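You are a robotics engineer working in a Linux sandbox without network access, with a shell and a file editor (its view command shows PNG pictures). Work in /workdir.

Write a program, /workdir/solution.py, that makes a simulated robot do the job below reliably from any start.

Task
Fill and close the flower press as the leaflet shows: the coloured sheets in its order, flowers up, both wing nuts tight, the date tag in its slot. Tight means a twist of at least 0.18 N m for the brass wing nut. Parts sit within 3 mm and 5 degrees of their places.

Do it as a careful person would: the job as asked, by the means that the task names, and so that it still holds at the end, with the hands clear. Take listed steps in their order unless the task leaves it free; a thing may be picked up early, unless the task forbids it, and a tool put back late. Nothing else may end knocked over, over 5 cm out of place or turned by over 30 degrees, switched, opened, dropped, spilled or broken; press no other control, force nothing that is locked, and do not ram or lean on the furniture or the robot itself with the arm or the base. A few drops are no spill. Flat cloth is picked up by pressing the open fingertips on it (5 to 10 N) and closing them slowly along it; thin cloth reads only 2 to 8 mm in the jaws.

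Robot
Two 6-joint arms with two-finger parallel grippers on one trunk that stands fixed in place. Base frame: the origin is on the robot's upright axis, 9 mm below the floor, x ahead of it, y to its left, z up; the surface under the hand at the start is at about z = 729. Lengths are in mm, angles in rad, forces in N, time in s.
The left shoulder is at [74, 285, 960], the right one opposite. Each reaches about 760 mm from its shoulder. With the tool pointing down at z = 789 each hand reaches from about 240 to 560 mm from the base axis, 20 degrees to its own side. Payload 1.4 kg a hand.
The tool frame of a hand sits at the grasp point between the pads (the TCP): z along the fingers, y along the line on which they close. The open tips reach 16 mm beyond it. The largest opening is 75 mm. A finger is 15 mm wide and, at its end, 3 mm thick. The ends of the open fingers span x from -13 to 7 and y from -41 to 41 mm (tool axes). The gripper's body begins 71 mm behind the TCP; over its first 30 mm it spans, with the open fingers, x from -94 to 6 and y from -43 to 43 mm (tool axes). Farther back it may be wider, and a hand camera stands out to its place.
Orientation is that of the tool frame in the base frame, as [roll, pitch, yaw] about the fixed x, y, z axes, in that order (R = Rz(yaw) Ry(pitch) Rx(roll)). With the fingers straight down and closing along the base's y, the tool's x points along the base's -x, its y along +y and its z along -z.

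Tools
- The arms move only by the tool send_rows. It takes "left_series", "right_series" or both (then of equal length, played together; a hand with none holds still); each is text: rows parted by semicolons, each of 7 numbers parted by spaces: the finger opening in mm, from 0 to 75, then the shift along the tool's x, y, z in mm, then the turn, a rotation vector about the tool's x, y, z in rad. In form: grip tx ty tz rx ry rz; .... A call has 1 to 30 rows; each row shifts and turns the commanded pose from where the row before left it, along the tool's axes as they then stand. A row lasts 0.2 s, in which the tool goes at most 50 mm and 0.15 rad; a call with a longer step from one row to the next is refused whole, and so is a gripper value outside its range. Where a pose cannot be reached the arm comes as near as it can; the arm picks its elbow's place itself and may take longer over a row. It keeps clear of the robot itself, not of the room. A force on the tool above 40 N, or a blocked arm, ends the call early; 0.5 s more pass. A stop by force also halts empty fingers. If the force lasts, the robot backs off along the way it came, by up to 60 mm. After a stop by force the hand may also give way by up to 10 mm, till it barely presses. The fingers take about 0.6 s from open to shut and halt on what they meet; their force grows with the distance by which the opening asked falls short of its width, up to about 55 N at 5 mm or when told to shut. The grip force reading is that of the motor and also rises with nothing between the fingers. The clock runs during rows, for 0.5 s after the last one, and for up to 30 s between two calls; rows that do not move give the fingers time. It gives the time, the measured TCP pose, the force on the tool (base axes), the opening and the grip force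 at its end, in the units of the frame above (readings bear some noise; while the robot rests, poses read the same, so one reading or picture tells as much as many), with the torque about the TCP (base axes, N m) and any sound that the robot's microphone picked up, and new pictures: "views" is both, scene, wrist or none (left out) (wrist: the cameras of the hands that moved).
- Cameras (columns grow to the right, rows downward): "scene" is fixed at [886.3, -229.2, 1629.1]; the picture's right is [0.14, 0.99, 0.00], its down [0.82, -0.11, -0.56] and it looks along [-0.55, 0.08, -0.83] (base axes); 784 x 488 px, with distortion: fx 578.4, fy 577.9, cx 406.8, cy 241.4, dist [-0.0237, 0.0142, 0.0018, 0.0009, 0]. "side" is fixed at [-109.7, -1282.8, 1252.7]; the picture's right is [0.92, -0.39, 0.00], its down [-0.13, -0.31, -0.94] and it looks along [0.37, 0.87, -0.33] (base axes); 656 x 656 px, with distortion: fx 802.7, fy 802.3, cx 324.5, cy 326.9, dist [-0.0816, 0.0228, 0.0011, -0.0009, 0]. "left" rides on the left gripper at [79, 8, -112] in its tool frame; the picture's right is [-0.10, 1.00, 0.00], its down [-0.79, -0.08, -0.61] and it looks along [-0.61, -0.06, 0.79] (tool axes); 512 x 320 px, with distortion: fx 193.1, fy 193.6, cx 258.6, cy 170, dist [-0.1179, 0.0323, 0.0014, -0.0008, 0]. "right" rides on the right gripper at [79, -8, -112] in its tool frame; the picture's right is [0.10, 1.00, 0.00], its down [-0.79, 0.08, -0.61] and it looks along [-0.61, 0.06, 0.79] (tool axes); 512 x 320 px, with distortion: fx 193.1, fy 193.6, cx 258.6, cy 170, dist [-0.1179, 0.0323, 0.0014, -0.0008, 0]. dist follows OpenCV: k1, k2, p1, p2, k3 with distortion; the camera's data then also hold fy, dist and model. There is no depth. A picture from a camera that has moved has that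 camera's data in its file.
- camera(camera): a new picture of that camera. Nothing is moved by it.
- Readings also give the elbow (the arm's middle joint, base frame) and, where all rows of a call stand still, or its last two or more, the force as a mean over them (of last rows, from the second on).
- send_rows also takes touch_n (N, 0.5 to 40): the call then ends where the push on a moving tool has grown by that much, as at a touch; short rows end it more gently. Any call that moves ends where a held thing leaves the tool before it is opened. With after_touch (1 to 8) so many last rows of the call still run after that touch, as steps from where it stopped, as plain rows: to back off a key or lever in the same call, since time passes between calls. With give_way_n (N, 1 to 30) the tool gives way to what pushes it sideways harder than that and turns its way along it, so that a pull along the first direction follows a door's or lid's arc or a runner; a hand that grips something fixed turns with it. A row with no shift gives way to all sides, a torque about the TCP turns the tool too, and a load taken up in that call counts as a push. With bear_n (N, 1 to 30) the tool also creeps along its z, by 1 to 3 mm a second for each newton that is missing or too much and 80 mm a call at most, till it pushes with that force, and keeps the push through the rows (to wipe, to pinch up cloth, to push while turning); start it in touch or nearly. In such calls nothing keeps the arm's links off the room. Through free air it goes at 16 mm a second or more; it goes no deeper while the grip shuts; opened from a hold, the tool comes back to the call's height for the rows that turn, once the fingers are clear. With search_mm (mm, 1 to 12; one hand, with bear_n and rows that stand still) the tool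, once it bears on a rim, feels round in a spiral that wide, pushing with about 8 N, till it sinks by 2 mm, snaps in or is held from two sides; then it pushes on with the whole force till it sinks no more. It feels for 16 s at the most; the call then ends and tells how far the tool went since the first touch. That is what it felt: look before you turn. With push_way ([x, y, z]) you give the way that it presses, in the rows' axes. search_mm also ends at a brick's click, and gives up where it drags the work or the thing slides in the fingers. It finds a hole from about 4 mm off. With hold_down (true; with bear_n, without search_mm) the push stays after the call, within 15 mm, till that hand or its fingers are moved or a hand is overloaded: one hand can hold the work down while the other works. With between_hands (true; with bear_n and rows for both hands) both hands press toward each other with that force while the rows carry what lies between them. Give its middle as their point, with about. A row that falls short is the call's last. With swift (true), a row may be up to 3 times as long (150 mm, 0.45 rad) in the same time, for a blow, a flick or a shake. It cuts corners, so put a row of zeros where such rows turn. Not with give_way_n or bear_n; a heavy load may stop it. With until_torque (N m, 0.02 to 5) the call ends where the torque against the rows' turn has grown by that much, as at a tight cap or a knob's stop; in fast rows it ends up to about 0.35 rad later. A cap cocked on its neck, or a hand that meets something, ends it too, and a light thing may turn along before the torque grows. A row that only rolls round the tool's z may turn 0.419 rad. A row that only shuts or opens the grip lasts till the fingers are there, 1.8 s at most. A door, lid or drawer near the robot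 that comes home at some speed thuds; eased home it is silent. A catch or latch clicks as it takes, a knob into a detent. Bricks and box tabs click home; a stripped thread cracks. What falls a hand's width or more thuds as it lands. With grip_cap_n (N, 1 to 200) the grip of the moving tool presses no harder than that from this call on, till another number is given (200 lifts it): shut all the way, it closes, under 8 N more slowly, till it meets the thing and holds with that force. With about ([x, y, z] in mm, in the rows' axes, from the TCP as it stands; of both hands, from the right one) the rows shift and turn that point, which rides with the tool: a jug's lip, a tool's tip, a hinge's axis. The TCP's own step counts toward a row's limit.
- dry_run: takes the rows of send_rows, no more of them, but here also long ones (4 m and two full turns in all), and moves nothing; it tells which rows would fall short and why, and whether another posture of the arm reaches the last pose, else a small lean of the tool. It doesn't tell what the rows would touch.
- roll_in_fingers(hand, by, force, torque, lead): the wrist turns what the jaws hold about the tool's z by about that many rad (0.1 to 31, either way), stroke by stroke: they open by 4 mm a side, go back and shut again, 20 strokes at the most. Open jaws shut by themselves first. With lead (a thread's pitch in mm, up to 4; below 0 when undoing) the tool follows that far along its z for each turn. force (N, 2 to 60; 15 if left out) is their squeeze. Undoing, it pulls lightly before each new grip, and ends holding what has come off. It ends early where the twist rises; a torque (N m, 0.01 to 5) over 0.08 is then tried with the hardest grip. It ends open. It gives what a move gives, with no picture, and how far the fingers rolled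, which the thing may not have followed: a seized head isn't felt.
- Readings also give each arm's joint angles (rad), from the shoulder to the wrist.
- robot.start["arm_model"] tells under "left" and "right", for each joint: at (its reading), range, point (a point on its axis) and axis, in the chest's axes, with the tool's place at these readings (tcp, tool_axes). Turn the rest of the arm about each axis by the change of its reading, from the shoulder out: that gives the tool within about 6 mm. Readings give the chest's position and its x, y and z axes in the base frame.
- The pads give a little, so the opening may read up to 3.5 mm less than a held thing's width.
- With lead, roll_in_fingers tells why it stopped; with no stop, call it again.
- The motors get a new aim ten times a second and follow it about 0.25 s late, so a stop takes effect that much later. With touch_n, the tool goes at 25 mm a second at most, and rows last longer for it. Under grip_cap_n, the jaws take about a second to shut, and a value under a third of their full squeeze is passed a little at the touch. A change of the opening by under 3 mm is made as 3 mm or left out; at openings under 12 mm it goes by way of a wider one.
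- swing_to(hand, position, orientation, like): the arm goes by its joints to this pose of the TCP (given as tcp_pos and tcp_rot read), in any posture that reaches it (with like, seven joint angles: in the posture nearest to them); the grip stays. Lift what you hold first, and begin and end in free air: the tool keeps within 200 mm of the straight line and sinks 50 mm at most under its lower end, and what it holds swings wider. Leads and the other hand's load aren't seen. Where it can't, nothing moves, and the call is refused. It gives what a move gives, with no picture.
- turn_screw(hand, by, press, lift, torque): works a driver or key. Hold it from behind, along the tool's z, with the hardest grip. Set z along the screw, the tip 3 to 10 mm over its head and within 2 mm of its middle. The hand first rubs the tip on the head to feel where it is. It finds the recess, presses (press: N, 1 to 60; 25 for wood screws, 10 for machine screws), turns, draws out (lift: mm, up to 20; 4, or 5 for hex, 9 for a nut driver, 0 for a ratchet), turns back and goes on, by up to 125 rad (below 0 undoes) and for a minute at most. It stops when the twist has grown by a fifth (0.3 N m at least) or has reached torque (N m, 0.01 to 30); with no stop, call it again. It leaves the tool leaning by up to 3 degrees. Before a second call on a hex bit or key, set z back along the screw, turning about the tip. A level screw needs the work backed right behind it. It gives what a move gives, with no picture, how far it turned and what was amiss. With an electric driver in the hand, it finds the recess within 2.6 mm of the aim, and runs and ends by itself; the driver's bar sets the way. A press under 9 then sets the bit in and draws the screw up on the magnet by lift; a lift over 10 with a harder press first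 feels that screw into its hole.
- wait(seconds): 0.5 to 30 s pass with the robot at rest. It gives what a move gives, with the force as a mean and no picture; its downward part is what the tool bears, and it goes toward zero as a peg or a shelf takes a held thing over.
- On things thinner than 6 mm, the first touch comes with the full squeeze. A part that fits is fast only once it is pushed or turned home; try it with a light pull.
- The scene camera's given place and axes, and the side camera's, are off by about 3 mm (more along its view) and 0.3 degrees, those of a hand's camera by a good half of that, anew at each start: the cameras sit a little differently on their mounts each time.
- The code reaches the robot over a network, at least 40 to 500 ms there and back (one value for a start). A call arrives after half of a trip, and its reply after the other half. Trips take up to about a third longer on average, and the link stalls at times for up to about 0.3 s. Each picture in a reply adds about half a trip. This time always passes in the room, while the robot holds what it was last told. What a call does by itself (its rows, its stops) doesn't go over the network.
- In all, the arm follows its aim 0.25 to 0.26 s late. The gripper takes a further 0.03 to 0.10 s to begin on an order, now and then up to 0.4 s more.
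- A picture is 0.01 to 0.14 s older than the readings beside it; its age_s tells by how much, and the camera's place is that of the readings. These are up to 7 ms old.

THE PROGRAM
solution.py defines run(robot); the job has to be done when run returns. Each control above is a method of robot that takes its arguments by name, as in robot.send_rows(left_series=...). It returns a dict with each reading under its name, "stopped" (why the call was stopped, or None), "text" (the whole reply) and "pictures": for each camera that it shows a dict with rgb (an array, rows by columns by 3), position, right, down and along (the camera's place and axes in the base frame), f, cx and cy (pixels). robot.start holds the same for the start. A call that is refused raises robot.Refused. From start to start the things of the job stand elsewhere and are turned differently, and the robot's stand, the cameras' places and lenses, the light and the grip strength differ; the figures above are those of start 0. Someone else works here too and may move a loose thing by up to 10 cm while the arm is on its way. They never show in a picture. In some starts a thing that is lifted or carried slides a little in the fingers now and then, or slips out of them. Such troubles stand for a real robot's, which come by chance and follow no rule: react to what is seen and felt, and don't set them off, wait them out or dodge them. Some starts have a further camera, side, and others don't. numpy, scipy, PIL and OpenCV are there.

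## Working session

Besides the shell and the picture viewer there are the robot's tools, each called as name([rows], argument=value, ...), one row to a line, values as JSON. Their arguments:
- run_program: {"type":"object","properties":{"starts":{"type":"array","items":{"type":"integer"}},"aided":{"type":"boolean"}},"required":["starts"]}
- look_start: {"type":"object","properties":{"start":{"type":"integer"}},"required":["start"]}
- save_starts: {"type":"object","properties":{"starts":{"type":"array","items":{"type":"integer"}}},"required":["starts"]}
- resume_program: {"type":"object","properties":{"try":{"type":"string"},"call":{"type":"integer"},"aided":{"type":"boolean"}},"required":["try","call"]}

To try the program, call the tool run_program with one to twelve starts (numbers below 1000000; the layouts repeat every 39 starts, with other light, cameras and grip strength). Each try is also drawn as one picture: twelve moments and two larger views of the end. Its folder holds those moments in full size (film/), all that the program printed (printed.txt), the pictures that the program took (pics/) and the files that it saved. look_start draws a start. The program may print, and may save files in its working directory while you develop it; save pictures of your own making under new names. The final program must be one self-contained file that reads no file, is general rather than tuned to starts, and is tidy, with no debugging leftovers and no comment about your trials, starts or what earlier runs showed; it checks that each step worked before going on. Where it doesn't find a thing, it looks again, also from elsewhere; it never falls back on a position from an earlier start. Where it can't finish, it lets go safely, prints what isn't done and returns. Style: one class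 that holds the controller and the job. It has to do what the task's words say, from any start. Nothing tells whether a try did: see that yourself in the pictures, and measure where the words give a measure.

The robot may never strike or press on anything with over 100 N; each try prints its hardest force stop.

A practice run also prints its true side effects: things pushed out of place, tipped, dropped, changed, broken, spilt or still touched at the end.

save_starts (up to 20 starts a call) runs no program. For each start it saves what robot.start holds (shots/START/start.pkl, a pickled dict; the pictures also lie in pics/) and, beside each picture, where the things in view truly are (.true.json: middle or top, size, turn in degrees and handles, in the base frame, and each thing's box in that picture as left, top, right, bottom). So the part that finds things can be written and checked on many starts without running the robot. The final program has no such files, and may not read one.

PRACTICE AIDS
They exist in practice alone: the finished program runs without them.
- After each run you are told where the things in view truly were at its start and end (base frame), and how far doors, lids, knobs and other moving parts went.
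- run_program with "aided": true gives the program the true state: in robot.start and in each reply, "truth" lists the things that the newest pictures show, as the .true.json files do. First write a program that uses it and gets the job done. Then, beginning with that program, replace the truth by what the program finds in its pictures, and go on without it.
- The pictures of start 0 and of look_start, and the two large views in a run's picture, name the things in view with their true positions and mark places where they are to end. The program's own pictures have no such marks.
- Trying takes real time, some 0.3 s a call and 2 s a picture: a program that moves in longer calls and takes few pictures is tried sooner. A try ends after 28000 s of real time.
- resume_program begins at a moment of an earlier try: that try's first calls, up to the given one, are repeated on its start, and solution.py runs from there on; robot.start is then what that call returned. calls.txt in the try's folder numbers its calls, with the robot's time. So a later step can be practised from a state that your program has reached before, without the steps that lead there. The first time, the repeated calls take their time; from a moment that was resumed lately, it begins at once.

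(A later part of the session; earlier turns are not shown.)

```bash
cd /workdir && sed -n 262,289p src/d_ctrl.py; sed -n 1,62p src/e_look.py; cat dev/build.sh; cat dev/drops.py; ls runs/040_start5039/pics | grep -E "scene|side" | grep png | tr '\n' ' '
```

```text
        return self.arrive(arm, aims, grips, 1.0)

    def shift(self, arm, step, speed=25, **options):
        """Moves the aim by a step in the tray's axes."""
        now = self.where(arm)
        end = nudge(arm.aim, gap(self.reading_for(arm, nudge(now, step)), self.reading_for(arm, now)))
        self.go(arm, self.line(arm.aim, end, speed) + [end] * 3, **options)

    def set_grip(self, arm, opening, force=200):
        """Opens or shuts the fingers and waits till they rest."""
        self.go(arm, [arm.aim] * (1 if opening else 3), opening, grip_cap_n=force)
        for _ in range(6):
            before, squeeze = arm.opening, self.reply[f"{arm.name}_grasp_force"]
            if abs(before - opening) < 2 or (not opening and squeeze > min(0.8 * force, 30)):
                break
            self.go(arm, [arm.aim] * 2)
            if abs(arm.opening - before) < 0.4:
                break

    def park(self, arm):
        """Draws the arm up over its shoulder, where it is clear of the table and of the other arm."""
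        if not arm.parked:
            aims = self.rising(arm)
            tucked = lambda heading: forward(arm.linkage, np.r_[heading, TUCKED])[0]
            aims += self.sweep(arm, aims[-1], tucked(joints_for(arm.linkage, aims[-1])[0]), 235)
            x, y, _ = carry(self.tray, (TRAY_NEAR, 330 * arm.side, 0)) - arm.linkage.points[0]
            self.go(arm, aims + self.sweep(arm, aims[-1], tucked(np.arctan2(y, x) * arm.linkage.axes[0, 2]), 235))
            arm.parked = True

    # ------------------------------------------------------------ looking

    def in_view(self, view, edges, but=None):
        """Those of the edges that nothing hides."""
        for frame, box in ((np.eye(4), TAG_HOLDER), (inv(self.tray) @ self.chest, BEAM + [[-6], [6]])):
            edges = edges[~hidden_by(view.pose[:3, 3], edges[:, :3], frame, *box)]
        for part in self.parts:
            if part is not but and part.state != "lost" and len(edges):
                margin = (3, 3, 2) if part.state == "held" else (5, 2, 0) if part.state == "placed" else (2, 2, 0)
                edges = edges[~hidden_by(view.pose[:3, 3], edges[:, :3], part.pose,
                                         part.low - margin + (0, 0, 0.3), part.high + margin)]
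        return edges

    def edges_of(self, view, part):
        if len(part.edges):
            return self.in_view(view, carry_edges(part.pose, part.edges), part)
        pieces = part.pieces
        if part.kind == "tag":
            spine = np.outer(np.arange(0, 20, 0.5), (0, 0, 1))
            sunk = spine[np.argmax(self.room(carry(part.pose, spine), part) > 0.3), 2]
            pieces = [np.maximum(pieces[0], (-np.inf, -np.inf, sunk))]
        return self.in_view(view, outline(view, part.pose, pieces, part.colour), part)

    def landmarks(self, view):
        still = [part for part in self.parts if part.state in ("loose", "placed") and len(part.edges)]
        return [(view, np.vstack([self.in_view(view, self.fixed)] + [self.edges_of(view, part) for part in still]))]

    def place_view(self, arm, view):
        view.tool = self.where(arm)
        view.pose = view.tool @ arm.mount
        if arm.held:
            arm.held.pose = view.tool @ arm.hold

    def look(self, arm):
        """Takes a picture with a hand's camera and corrects the hand's pose by it."""
        view = view_of(self.robot.camera(camera=arm.name)["pictures"][arm.name])
        arm.read, view.opening = view.pose @ inv(arm.told_mount), arm.opening
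        self.place_view(arm, view)
        blank_hand(view, view.tool, arm.opening, 7 if arm.mount is arm.told_mount else 2)
        arm.grey = balance(view, self.in_view(view, bare_tray()), arm.grey)
        terms = self.error_map(arm, arm.joints)
        doubt = terms @ arm.doubt @ terms.T
        sights, pivot = self.landmarks(view), view.tool[:3, 3]
        fit = fit_edges(sights, pivot, 9 * doubt)
        if fit.share < 0.8:
            wide = doubt + np.diag([3, 3, 3, 0.015, 0.015, 0.015]) ** 2
            start = best_start(sights, pivot, self.random.multivariate_normal(np.zeros(6), wide, 8000), 60)
            other = fit_edges(sights, pivot, 9 * wide, (10, 6, 4, 2.5, 2, 2), start)
            fit = other if other.share > fit.share + 0.15 else fit
        view.sure = fit.share > 0.65 and fit.found > 30
        if view.sure:
            noise = fit.covariance + np.diag([0.1, 0.1, 0.15, 0.001, 0.001, 0.0005]) ** 2
            gain = arm.doubt @ terms.T @ inv(doubt + noise)
            arm.error = arm.error + gain @ gap(inv(fit.motion) @ view.tool, view.tool)
            arm.doubt = arm.doubt - gain @ terms @ arm.doubt
            self.place_view(arm, view)
        return view

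    def overviews(self):
        """Views of the fixed cameras, with the arms out of the way."""
        for arm in self.arms:
#!/bin/bash
cd /workdir
if [ "$1" = final ]; then cat src/[a-z]_*.py > solution.py; else cat src/[a-z]_*.py dev/rec.py "$@" | sed 's/^        view.sure = fit/        view.fit = fit; view.sure = fit/; s/^            part.pose = fit.motion @ part.pose/&; part.fit = fit/' > solution.py; fi
python3 -m py_compile solution.py && wc -l solution.py

_START = int(os.getcwd().split('start')[-1].split('/')[0]) if 'start' in os.getcwd() else 0
if 1000 <= _START < 5000:
    _rng, _go, _step = np.random.default_rng(_START), FlowerPress.go, FlowerPress.do_step
    def _dropping(s, arm, aims, grip=None, **options):
        if s.robot.n > getattr(s, 'limit', 1e9): s.limit = 1e9; raise LookupError('budget')
        if arm.held and len(aims) > 15 and not getattr(arm.held, 'dropped', 0):
            arm.held.dropped = 1; p = arm.held
            _go(s, arm, aims[:_rng.integers(4, len(aims) - 7)])
            _P(s, 'DROP', p.name, _f(g6(s.where(arm) @ arm.hold)))
            s.part_with(arm); s.send(arm, [arm.aim] * 2, min(arm.opening + 14, 75)); s.send(arm, [arm.aim] * 2, 0)
            raise RuntimeError('drop')
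        return _go(s, arm, aims, grip, **options)
    def _each(s, name, y):
        s.limit = s.robot.n + 150
        try: _step(s, name, y)
        except LookupError as e:
            s.limit = 1e9; print('FAILED', name, s.robot.n, e); _P(s, 'FAILED', name, e); s.let_go()
            for p in s.parts:
                if p.name == name and getattr(p, 'dropped', 0) and p.state != 'placed': p.name, p.state = 'junk', 'loose'
    _recover = FlowerPress.recover
    FlowerPress.go, FlowerPress.do_step, FlowerPress.tighten = _dropping, _each, lambda s, n: None
    FlowerPress.recover = lambda s, p, t: _recover(s, p, t) if str(t) != 'drop' else setattr(p, 'mishaps', p.mishaps + 1)
_print = print
def print(*a, **k):
    if 'file' in k or not str(a[0]).startswith(('Trying', '  STOP')): _print(*a, **k)
    else: _print('#', *a, file=_out, flush=True)
000_scene.png 000_side.png 1202_scene.png 1203_side.png 
```

```bash
cd /workdir && cat src/f_plan.py
```

```text
    # ------------------------------------------------------------ planning

    @staticmethod
    def holds(part, rough):
        """Where a part can be held: cost, point, closing line, width, depths of the fingertips under
        the point, and the depth at which they are flush with the part's underside."""
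        x_axis, y_axis, z_axis = part.pose[:3, :3].T
        half = part.high[2] / 2
        if part.kind in PLATES:
            holds = [(abs(y) / 30, (0, y, half), x_axis, 2 * part.high[0], (half + 5, half + 3, half), half)
                     for y in (0, 30, -30, 69, -69)]
        elif part.kind == "washer":
            holds = [(0, (0, 0, half), x_axis * np.cos(a) + y_axis * np.sin(a), 22, (4.5, half), half)
                     for a in rad(np.arange(0, 180, 30))] + [(6, (0, 0, half), z_axis, 3, (2,), None)] * rough
        elif part.kind == "tag":
            holds = [(0, (0, 0, 40), x_axis, 4, (10,), None), (3, (0, 0, 34), y_axis, 34, (8, 2), 2)]
        else:
            flush = carry(part.pose, WING_TIPS)[2] - corners_of(part)[:, 2].min()
            holds = [(0, WING_TIPS, y_axis, 30.3, (7.5, 5, 3.5) if flush > 7 else (flush,), flush)]
            holds += [(1, (0, 0, 4.5), x_axis, 11.5, (3.5, 2, 0.5), None),
                      (2, (0, 0, 4.5), z_axis, 9, (4.5, 3, 1.5), None),
                      (5, (0, 12, 11), x_axis, 2, (2.5, 1), None),
                      (5, (0, -12, 11), x_axis, 2, (2.5, 1), None)] * rough
        return [(cost, carry(part.pose, point), *rest) for cost, point, *rest in holds]

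    @staticmethod
    def attitudes(axis, slack):
        """Attitudes of the hand whose closing line is along an axis, or off it by multiples of the
        slack: (cost, yaw, pitch, lean), and the yaw and the lean that match the axis."""
        yaw, slope = np.arctan2(-axis[0], axis[1]), -np.arcsin(np.clip(axis[2], -1, 1))
        leans = [(4 * abs(k), slope + k * rad(0.75 * slack or 4.5)) for k in range(-2, 3) if abs(slope) < 0.7]
        leans += [(0.5, 0.0)] if 0.1 < abs(slope) < max(0.4, rad(2.2 * slack)) else []
        pitches = (0, 12, -12, 24, -24, 34, -33, 44)
        for pitch, (cost, lean), k in product(pitches, leans, range(-2, 3) if slack else (0,)):
            cost += (pitch / 20) ** 2 + 4 * lean ** 2 + 1.5 * k ** 2
            yield (cost, yaw + k * rad(slack), rad(pitch), lean), yaw, slope

    def grasps(self, part, most, rough):
        """Ways to take a part up to a cost, the handiest first, and shuffled the more the oftener it
        went wrong. Rough ones serve to lay it elsewhere: the fingers may turn it as they shut."""
        found = []
        for (cost, point, axis, width, unders, flush), side in product(self.holds(part, rough), (1, -1)):
            for (extra, *turn), yaw, slope in self.attitudes(side * axis, rough * (15 if width < 20 else 5)):
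                settled = (yaw, turn[1], slope) if width < 20 else turn  # The fingers straighten what is thin.
                if rough:
                    tilt = self.resting(part, inv(hand_down(point, *settled)) @ part.pose)[1]
                    extra += 8 * tilt if tilt < RIGHTS_ITSELF and (unders[0] != flush or turn[1] < 0) else TWO_STEPS
                for k, play, aside in product(range(len(unders)), (14, 8), (0, 2.5, -2.5) if rough else (0,)):
                    found.append((cost + extra + 1.5 * k + (14 - play) / 2 + abs(aside),
                                  point, tuple(turn), settled, unders[k], aside, width, play, unders[k] == flush))
        found = [(cost + self.random.uniform(0, part.mishaps), *rest) for cost, *rest in found if cost <= most]
        for cost, point, turn, settled, under, aside, width, play, flush in sorted(found, key=lambda grasp: grasp[0]):
            tool, held = (grip_pose(point, *angles, under) @ pose((aside, 0, 0)) for angles in (turn, settled))
            yield SimpleNamespace(
                part=part, grasp=inv(part.pose) @ tool, hold=inv(held) @ part.pose, turn=turn, rough=rough,
                cost=cost, width=width, opening=min(width + play, 75), flush=flush, press=2 * (flush and under < 4.5))

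    def can_work(self, arm, tool, opening):
        return (self.margin(arm, tool, opening) > 0.06 and self.margin(arm, raised(tool, 22), opening) > 0.04
                and self.way_out(arm, tool, opening) is not None)

    def picks(self, part, most=np.inf, rough=False):
        """The grasps up to a cost that a hand has room and reach for, as the part lies."""
        arms = sorted(self.arms, key=lambda arm: norm(self.shoulder(arm) - part.pose[:3, 3]))
        done = set()
        for plan in self.grasps(part, most, rough):
            tool = part.pose @ plan.grasp
            for arm in arms:
                if (arm.name, plan.turn) in done:
                    continue
                if self.margin(arm, tool, plan.opening) > 0.06:
                    lowest = raised(tool, 2 * plan.flush)
                    if not all(self.clear(lowest, gape, part) for gape in (plan.opening, plan.width)):
                        break
                    if self.can_work(arm, tool, plan.opening):
                        yield SimpleNamespace(arm=arm, **vars(plan))
                if rough:
                    done.add((arm.name, plan.turn))

    def plan_fitting(self, part, seat, mouth, most=np.inf):
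        """A pick with which the same hand can bring the part down over its seat from the height
        of the mouth, or None."""
        if part.kind == "nut" and tilt_of(part.pose) > 0.1:
            return None
        if part.kind in ("washer", "nut"):
            turns = [flat(0, 0, 0, yaw) for yaw in rad(np.arange(0, 360, 30))]
        else:
            either_way = part.kind == "spacer" or tilt_of(part.pose) > 1
            turns = [flat(0, 0, 0, yaw) for yaw in ((0, np.pi) if either_way else (0,))]
        if part.kind in ("sheet", "spacer") and most == np.inf:
            turns += [pose(turn=(0, lean, 0)) for lean in (-0.08, 0.08)]
        found = []
        for plan in self.picks(part, most):
            if any(other.cost <= plan.cost for other in found):
                break
            tools = [at_height(seat, mouth) @ turn @ inv(plan.hold) for turn in turns]
            ease = lambda tool: (min(self.margin(plan.arm, tool, plan.opening), 0.3) - 5 * tilt_of(tool @ plan.hold)
                                 - 0.05 * norm(gap(tool, part.pose @ plan.grasp)[3:]))
            for tool in sorted(tools, key=ease, reverse=True):
                if self.can_work(plan.arm, tool, plan.opening) and self.clear(raised(tool, -11), plan.opening, part):
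                    plan.over = tool @ plan.hold
                    plan.cost += 25 * max(0.14 - self.margin(plan.arm, tool, plan.opening), 0)
                    found.append(plan)
                    break
        return min(found, key=lambda plan: plan.cost, default=None)

    def free_spots(self, arm, part):
        """Bare places on the tray, or on the rails for a plate; those in easy reach first."""
        if part.kind in PLATES:
            spots, around = product(range(-123, 148, 30), (RACK_Y, -RACK_Y), (RAIL_TOP,)), ((-40, -95, 3), (40, 95, 3))
        else:
            spots = product(range(-130, 131, 50), np.outer((RACK_Y, 150, 115), (1, -1)).flat, (0,))
            around = (-28, -28, 7), (28, 28, 12)
        is_bare = lambda spot: self.room(spot + box_points(*around, 4), part).min() > 2
        effort = lambda spot: abs(norm((spot - self.shoulder(arm))[:2]) - 340) - 0.2 * arm.side * spot[1]
        return sorted(filter(is_bare, np.array(list(spots), float)), key=effort)[:3]

    @staticmethod
    def resting(part, hold):
        """The hand's pitch at which a part so held is the most upright and level (the tag: the
        flattest), and by how much it is off then."""
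        pitches = rad(np.arange(-34, 47, 2))
        ups = -np.c_[np.sin(pitches), 0 * pitches, np.cos(pitches)] @ hold[:3, :3]
        tilts = np.arccos(np.clip(abs(ups[:, 0]) if part.kind == "tag" else ups[:, 2], -1, 1))
        best = np.argmin(tilts + 0.5 * abs(ups[:, 1]) + 0.1 * abs(pitches))
        return pitches[best], tilts[best]

    def plan_relay(self, part, seat, mouth, most=np.inf):
        """A pick and a pose in easy reach, if possible one from which the part can then be fitted or
        stood up; or None."""
        next_best = None
        for plan in islice(self.picks(part, most, rough=True), 8):
            pitch, tilt = self.resting(part, plan.hold)
            turns = [hand_down((0, 0, 0), rad(yaw), pitch) @ plan.hold for yaw in (0, 30, -30, 60, -60, 90, -90)]
            if part.kind in PLATES:
                turns = [nudge(turns[0], (0, 0, 0, 0, 0, yaw - yaw_of(turns[0]))) for yaw in (0, np.pi)]
            for spot, turn in product(self.free_spots(plan.arm, part), turns):
                frame = pose(spot, turn[:3, :3]) @ pose(-(part.low + part.high) / 2)
                plan.over = raised(frame, spot[2] + 1.5 - corners_of(part, frame)[:, 2].min())
                tool = plan.over @ inv(plan.hold)
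                if self.can_work(plan.arm, tool, plan.opening) and self.clear(tool, plan.opening, part):
                    if self.leads_on(part, raised(plan.over, -1.5), tilt, seat, mouth):
                        return plan
                    next_best = next_best or SimpleNamespace(**vars(plan))
        return next_best

    def leads_on(self, part, frame, tilt, seat, mouth):
        """Whether the tag laid at this pose can then be fitted, or a nut that topples there be stood up."""
        if part.kind == "tag" and tilt < 0.2:
            with supposing(part, frame):
                return self.plan_fitting(part, seat, mouth) is not None
        if part.kind == "nut" and tilt > RIGHTS_ITSELF:
            frame = nudge(frame, np.r_[0, 0, 0, unit(np.cross((0, 0, 1), frame[:3, 2])) * (TOPPLED - tilt)])
            frame = raised(frame, -corners_of(part, frame)[:, 2].min())
            for yaw in (-0.12, 0.12):
                with supposing(part, nudge(frame, (0, 0, 0, 0, 0, yaw))):
                    if not self.plan_relay(part, seat, mouth, TWO_STEPS * 0.6):
                        return False
        return True

    def drag_length(self, part, way, seat, mouth):
        """How far a plate is to slide along its rails to be easy to take, or else can slide."""
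        ahead = box_points((0, part.low[1], 1), (10 + part.high[2] / 2, part.high[1], 1), 4) * (way, 1, 1)
        length = 0
        while length < 220:
            frame = nudge(part.pose, (way * (length + 4), 0))
            level = flat(*frame[:3, 3], wrap(yaw_of(frame), np.pi))
            blocked = self.room(carry(level, ahead + (way * part.high[0], 0, 0)), part).min() < 0.5
            if blocked or not self.borne(part, frame, 8 * way):
                break
            length += 4
            with supposing(part, nudge(frame, (-12 * way, 0))):
                if length % 20 == 0 and self.plan_fitting(part, seat, mouth, 2):
                    break
        return length

    def borne(self, part, frame, x):
        """Whether a plate at this pose has a support on both sides, so far ahead of its middle."""
        line = carry(nudge(frame, (x, 0)), box_points((0, part.low[1], 0), (0, part.high[1], 0), 4))
        return all(half.min() < 1 for half in np.array_split(self.room(line, part), 2))

    def plan_slide(self, part, way, length):
        """How the shut fingers can slide a part along a level way, or None. They hook behind a plate's
        edge or else rest on the part's face, which takes it along only a short way."""
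        face = middle_of(part) + (0, 0, min(SIZES[part.kind]) / 2)
        sideways = [(tilt, side * roll) for roll, tilt, side in product((90, 82), (15, 30, 40, 46, 52), (1, -1))]
        slants = [(True, *slant) for slant in sideways if part.kind in PLATES and abs(way[0]) > 0.99]
        slants += [(False, *slant) for slant in [(30, 0), (-24, 0), (-34, 0), (0, 90)] + sideways]
        for (hooked, tilt, roll), arm in product(slants, self.arms):
            if hooked:
                behind = part.high[0] / max(abs(part.pose[0, 0]), 0.3) + 3 + 4 * np.tan(rad(tilt + 11))
                point, yaw, slide, slack = face - way * behind - (0, 0, 4), 0, length, 2
            else:
                yaw = np.arctan2(*(face - self.shoulder(arm))[1::-1])
                point, slide, slack = face + way * 15 * (part.kind in PLATES), min(length, 24), 6
            tool = hand_down(point, yaw, rad(tilt)) @ pose(turn=(0, 0, rad(roll)))
            points = carry(tool, hand_points(0)[0])
            tool = nudge(tool, point - points[points[:, 2] < points[:, 2].min() + 0.1].mean(0))
            step = way * (slide + slack)
            if all(self.can_work(arm, end, 0) and self.clear(raised(end, 2 * (not hooked)), 0, part)
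                   for end in (tool, nudge(tool, step))):
                return SimpleNamespace(arm=arm, part=part, grasp=inv(part.pose) @ tool, opening=0,
                                       press=3 * (not hooked), step=step, over=nudge(part.pose, way * slide))
        return None

    def plan_drag(self, part, seat, mouth):
        """A slide that brings a plate into easy reach, or None."""
        way = 1 if carry(self.tray, part.pose[:3, 3])[0] < BEAM[1, 0] + 120 else -1
        most = self.drag_length(part, way, seat, mouth)
        slides = (self.plan_slide(part, np.array([way, 0, 0]), length) for length in (most, most / 2) if length >= 8)
        return next(filter(None, slides), None)

    def plan_freeing(self, part):
        """A slide toward the nearest place where a hand has room and reach for a part, or None."""
        for length, angle in product((12, 24, 48, 96), rad([180, 0, 90, 270, 135, 225, 45, 315])):
            way = np.array([np.cos(angle), np.sin(angle), 0])
            frames = [nudge(part.pose, way * k) for k in range(6, length + 1, 6)]
            if all(self.room(carry(raised(frame, 1.5), part.skin), part).min() > 0 for frame in frames):
                with supposing(part, frames[-1]):
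                    free = next(self.picks(part), None)
                plan = free and self.plan_slide(part, way, length)
                if plan:
                    return plan
        return None

    def plan_stroke(self, nut):
        """An arm, its grasp on the nut's wing tips, and the nut's yaw before and after a stroke. Pitched
        by 12 degrees, the wrist stays over the stud; where that is too far out, the hand leans and
        makes shorter strokes."""
        found = []
        for arm, pitch, lean, twin in product(self.arms, (12, 24, 34, 44), (0, 6, -6, 12, -12, 18, -18), (-1, 0, 1)):
            grasp = grip_pose(WING_TIPS, 0, rad(pitch), rad(lean), 7.5 - abs(lean) / 6)
            yaws = wrap(yaw_of(nut.pose), np.pi) + twin * np.pi - rad(np.arange(0, 181, 10))
            reaches = lambda tool: min(self.margin(arm, raised(tool, z), WINGS_OPEN) for z in (0, 20)) > 0.04
            tools = list(takewhile(reaches, (flat(*nut.pose[:3, 3], yaw) @ grasp for yaw in yaws)))
            if len(tools) > 2:
                merit = np.log(len(tools) - 1) - (pitch - 12) / 60 - (lean / 16) ** 2 - abs(lean) / 40 - arm.parked / 2
                found.append((merit, tools, arm, grasp, yaws[0], yaws[len(tools) - 1]))
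        for _, tools, arm, *stroke in sorted(found, key=lambda plan: -plan[0]):
            if all(self.clear(tool, WINGS_OPEN, nut) and self.way_out(arm, tool, WINGS_OPEN) for tool in tools):
                return arm, *stroke
        raise RuntimeError("no hand can turn the nut")
```

```bash
cd /workdir && mkdir -p v && cat > dev/mont.py <<'E'
import sys,glob,os
from PIL import Image,ImageDraw
run=sys.argv[1];a,b,n=map(int,sys.argv[2:5]); cols=int(sys.argv[5]) if len(sys.argv)>5 else 4
fs=sorted([(int(os.path.basename(f).split('_')[0]),f) for f in glob.glob(f'/workdir/runs/{run}/pics/*.png') if 'left' in f or 'right' in f])
fs=[x for x in fs if a<=x[0]<=b]
if len(fs)>n: fs=[fs[round(i*(len(fs)-1)/(n-1))] for i in range(n)]
W,H=400,250
M=Image.new('RGB',(W*cols,H*((len(fs)+cols-1)//cols)))
for i,(k,f) in enumerate(fs):
    im=Image.open(f).convert('RGB').resize((W,H)); im=im.point(lambda v:min(255,int(255*(v/255)**0.7))); ImageDraw.Draw(im).text((3,3),os.path.basename(f),fill=(255,255,0)); M.paste(im,(W*(i%cols),H*(i//cols)))
M.save('/workdir/v/m.png')
E
python3 dev/mont.py 040_start5039 400 1000 20; awk 'NR%50==0' runs/040_start5039/calls.txt
```

```text
50 149.8 s camera
100 255.4 s send_rows
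150 358.1 s camera
200 473.9 s camera
250 567.5 s camera
300 671.2 s camera
350 774.8 s send_rows
400 894.6 s send_rows
450 1029.0 s send_rows
500 1172.5 s send_rows
550 1294.0 s send_rows
600 1419.0 s camera
650 1524.2 s send_rows
700 1665.6 s send_rows
750 1811.0 s send_rows
800 1938.3 s send_rows
850 2034.8 s send_rows
900 2123.7 s camera
950 2226.7 s camera
1000 2350.4 s camera
1050 2439.6 s send_rows
1100 2541.4 s camera
1150 2704.6 s send_rows
1200 2887.3 s send_rows
```

View /workdir/v/m.png

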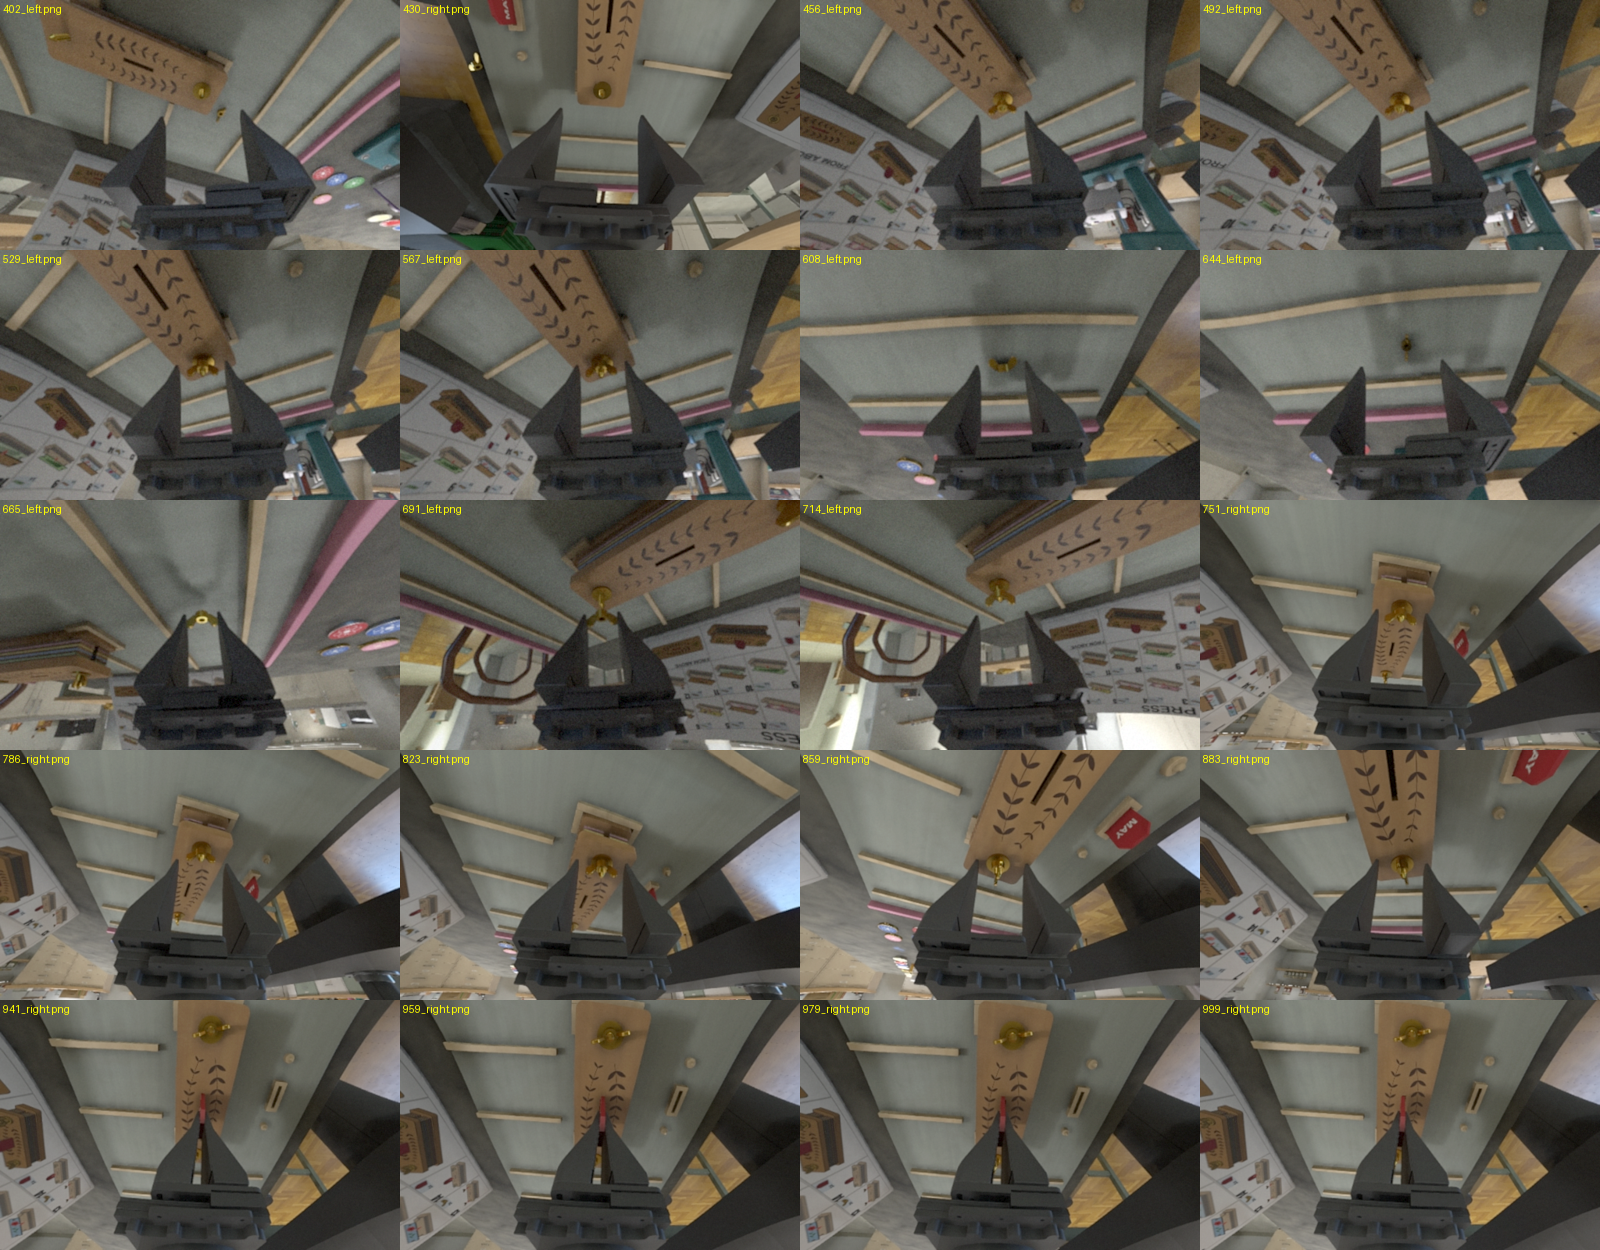

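```bash
cd /workdir && python3 dev/mont.py 040_start5039 823 935 24; sed -n 820,935p runs/040_start5039/calls.txt | awk '{printf "%s:%s:%s ", $1,$2,substr($4,1,1)}'
```

```text
820:1989.0:c 821:1992.7:s 822:1993.0:c 823:1996.1:s 824:1996.4:c 825:1999.3:s 826:1999.6:c 827:2001.6:s 828:2002.9:s 829:2004.3:s 830:2005.8:s 831:2007.2:s 832:2008.7:s 833:2010.1:s 834:2011.6:s 835:2013.0:s 836:2014.5:s 837:2015.9:s 838:2017.4:s 839:2018.8:s 840:2020.3:s 841:2021.7:s 842:2023.2:s 843:2024.7:s 844:2026.1:s 845:2027.6:s 846:2029.0:s 847:2030.5:s 848:2031.9:s 849:2033.4:s 850:2034.8:s 851:2036.3:s 852:2037.8:s 853:2039.2:s 854:2040.7:s 855:2042.2:s 856:2043.6:s 857:2045.0:s 858:2046.8:s 859:2048.6:s 860:2053.5:s 861:2060.4:s 862:2061.7:s 863:2062.0:c 864:2065.0:s 865:2065.3:c 866:2067.6:s 867:2070.0:s 868:2070.3:c 869:2072.4:s 870:2072.7:c 871:2077.8:s 872:2078.2:c 873:2081.1:s 874:2081.5:c 875:2084.3:s 876:2084.7:c 877:2087.5:s 878:2087.9:c 879:2090.8:s 880:2091.1:c 881:2093.9:s 882:2094.3:c 883:2098.3:s 884:2098.7:c 885:2101.0:s 886:2101.3:c 887:2104.2:s 888:2104.5:c 889:2107.6:s 890:2107.9:c 891:2111.2:s 892:2111.6:c 893:2113.9:s 894:2114.2:c 895:2117.1:s 896:2117.5:c 897:2120.8:s 898:2121.1:c 899:2123.3:s 900:2123.7:c 901:2126.6:s 902:2126.9:c 903:2130.0:s 904:2130.3:c 905:2134.0:s 906:2134.3:c 907:2136.6:s 908:2136.9:c 909:2139.8:s 910:2140.1:c 911:2143.8:s 912:2144.1:c 913:2146.4:s 914:2146.7:c 915:2149.6:s 916:2149.9:c 917:2153.6:s 918:2153.9:c 919:2156.2:s 920:2156.5:c 921:2159.4:s 922:2159.8:c 923:2163.6:s 924:2163.9:c 925:2166.2:s 926:2166.5:c 927:2169.4:s 928:2169.7:c 929:2173.4:s 930:2173.8:c 931:2176.1:s 932:2176.4:c 933:2181.1:s 934:2181.5:c 935:2184.4:s 
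```

View /workdir/v/m.png

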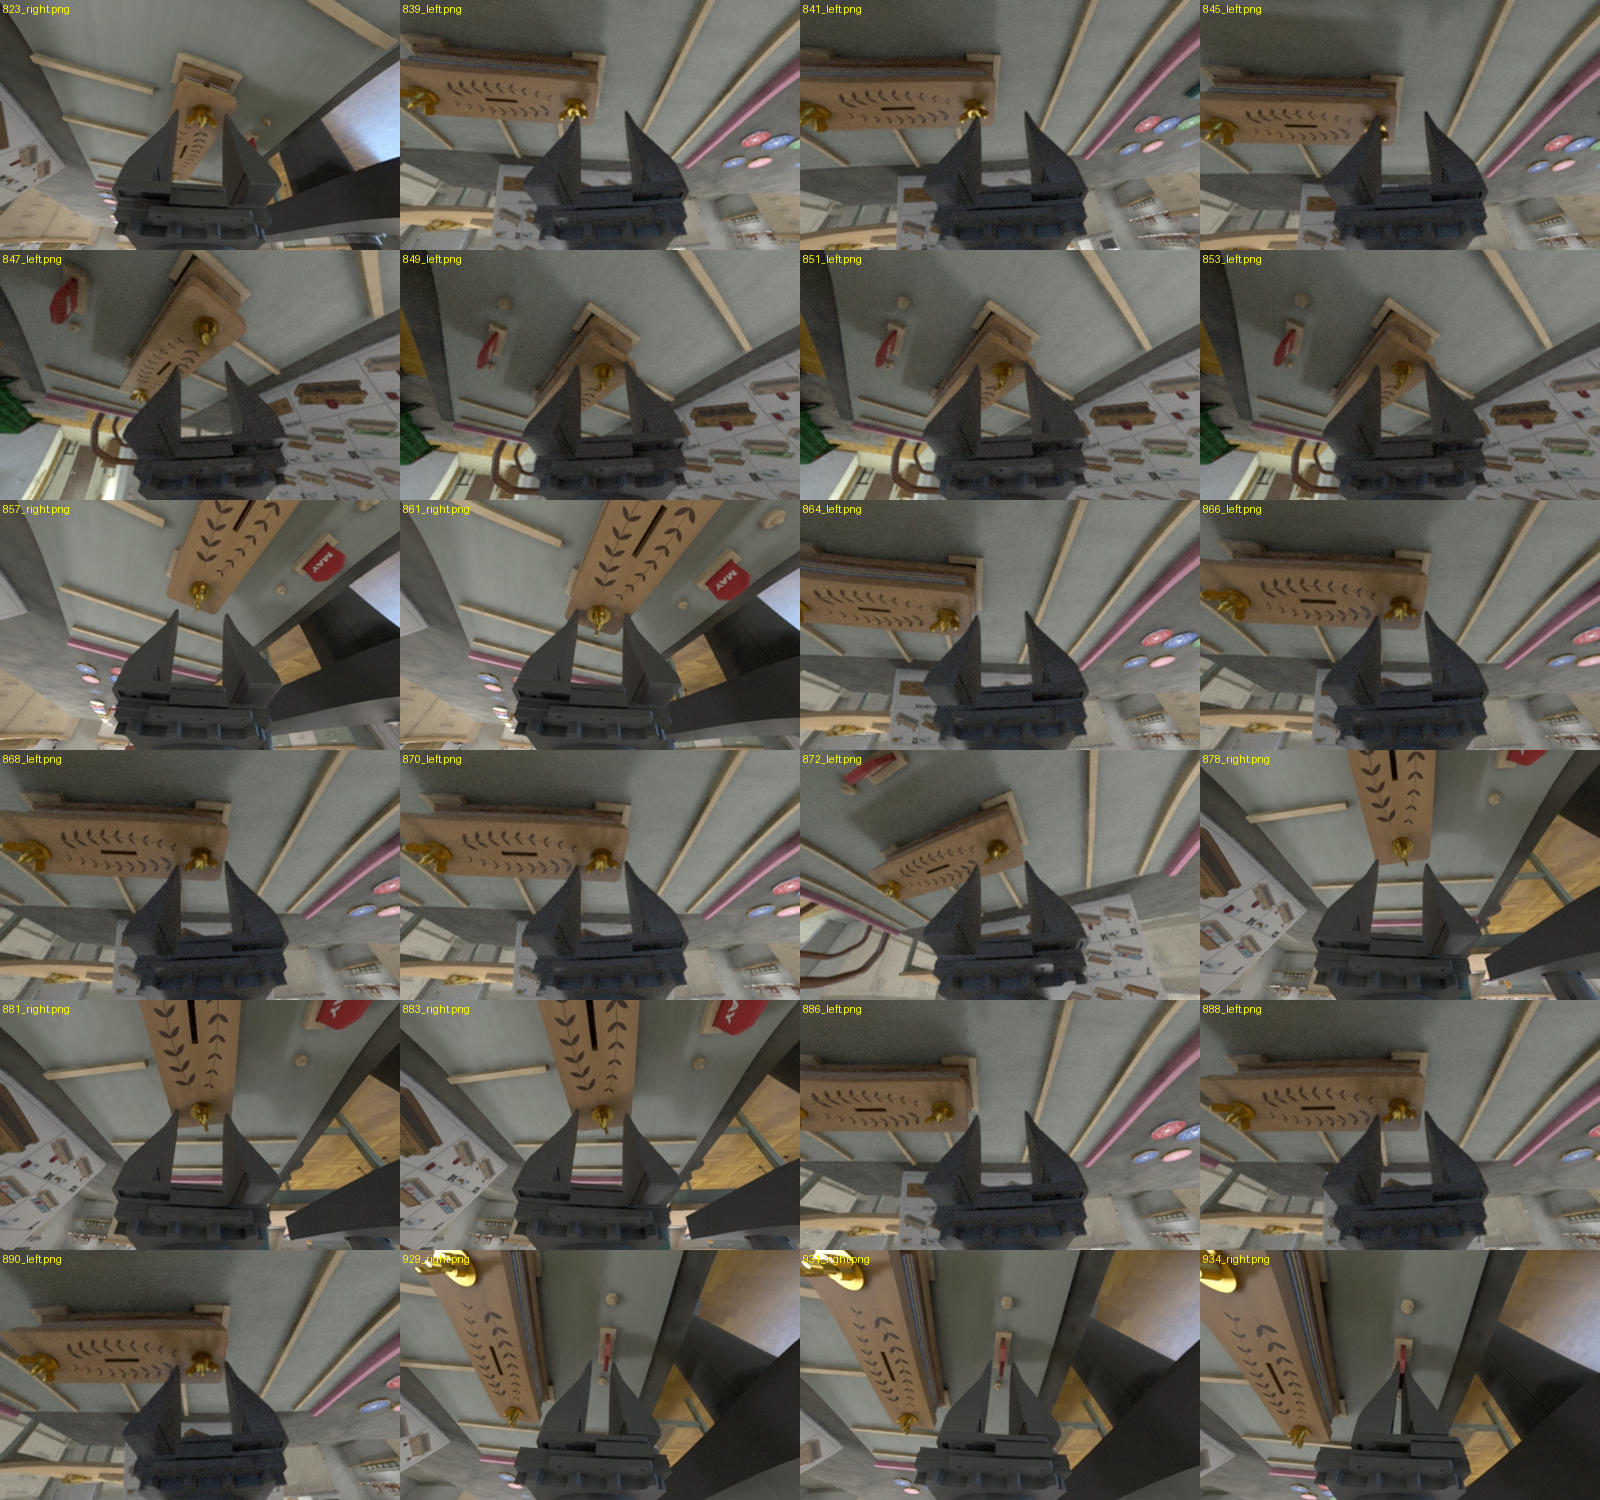

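```bash
cd /workdir && dev/build.sh dev/hook.py dev/drops.py && cat dev/d.sh dev/res.sh
```

```text
1965 solution.py
#!/bin/bash
# d.sh RUN_START from to [extra grep -v pattern]: compact log
d=/workdir/runs/${1/_/_start}
awk -v a=$2 -v b=$3 '$1>=a && $1<=b' $d/dbg.txt | grep -v "${4:-refit\|traces}" | sed -E 's/ t[0-9]+ +/ /; s/ inn \[[^]]*\]//; s/ tz-?[0-9.]+//; s/ step \[.*//; s/-0\.0/0/g; s/\.0\b//g' | cut -c1-130
#!/bin/bash
# res.sh RUN N [extra.py]: build a solution that goes on from state N of RUN
cd /workdir; python3 - "$1" "$2" > /tmp/res.py <<'PY'
import sys,glob,base64,zlib
d=glob.glob('/workdir/runs/'+sys.argv[1].replace('_','_start')+'*')[0]
print("def experiment(robot):\n    s = _resume(robot, %r, %s)\n    globals().get('trial', FlowerPress.run)(s)"%(base64.b64encode(zlib.compress(open(d+'/s%04d.pkl'%int(sys.argv[2]),'rb').read())).decode(),sys.argv[2]))
PY
dev/build.sh dev/hook.py /tmp/res.py $3
```

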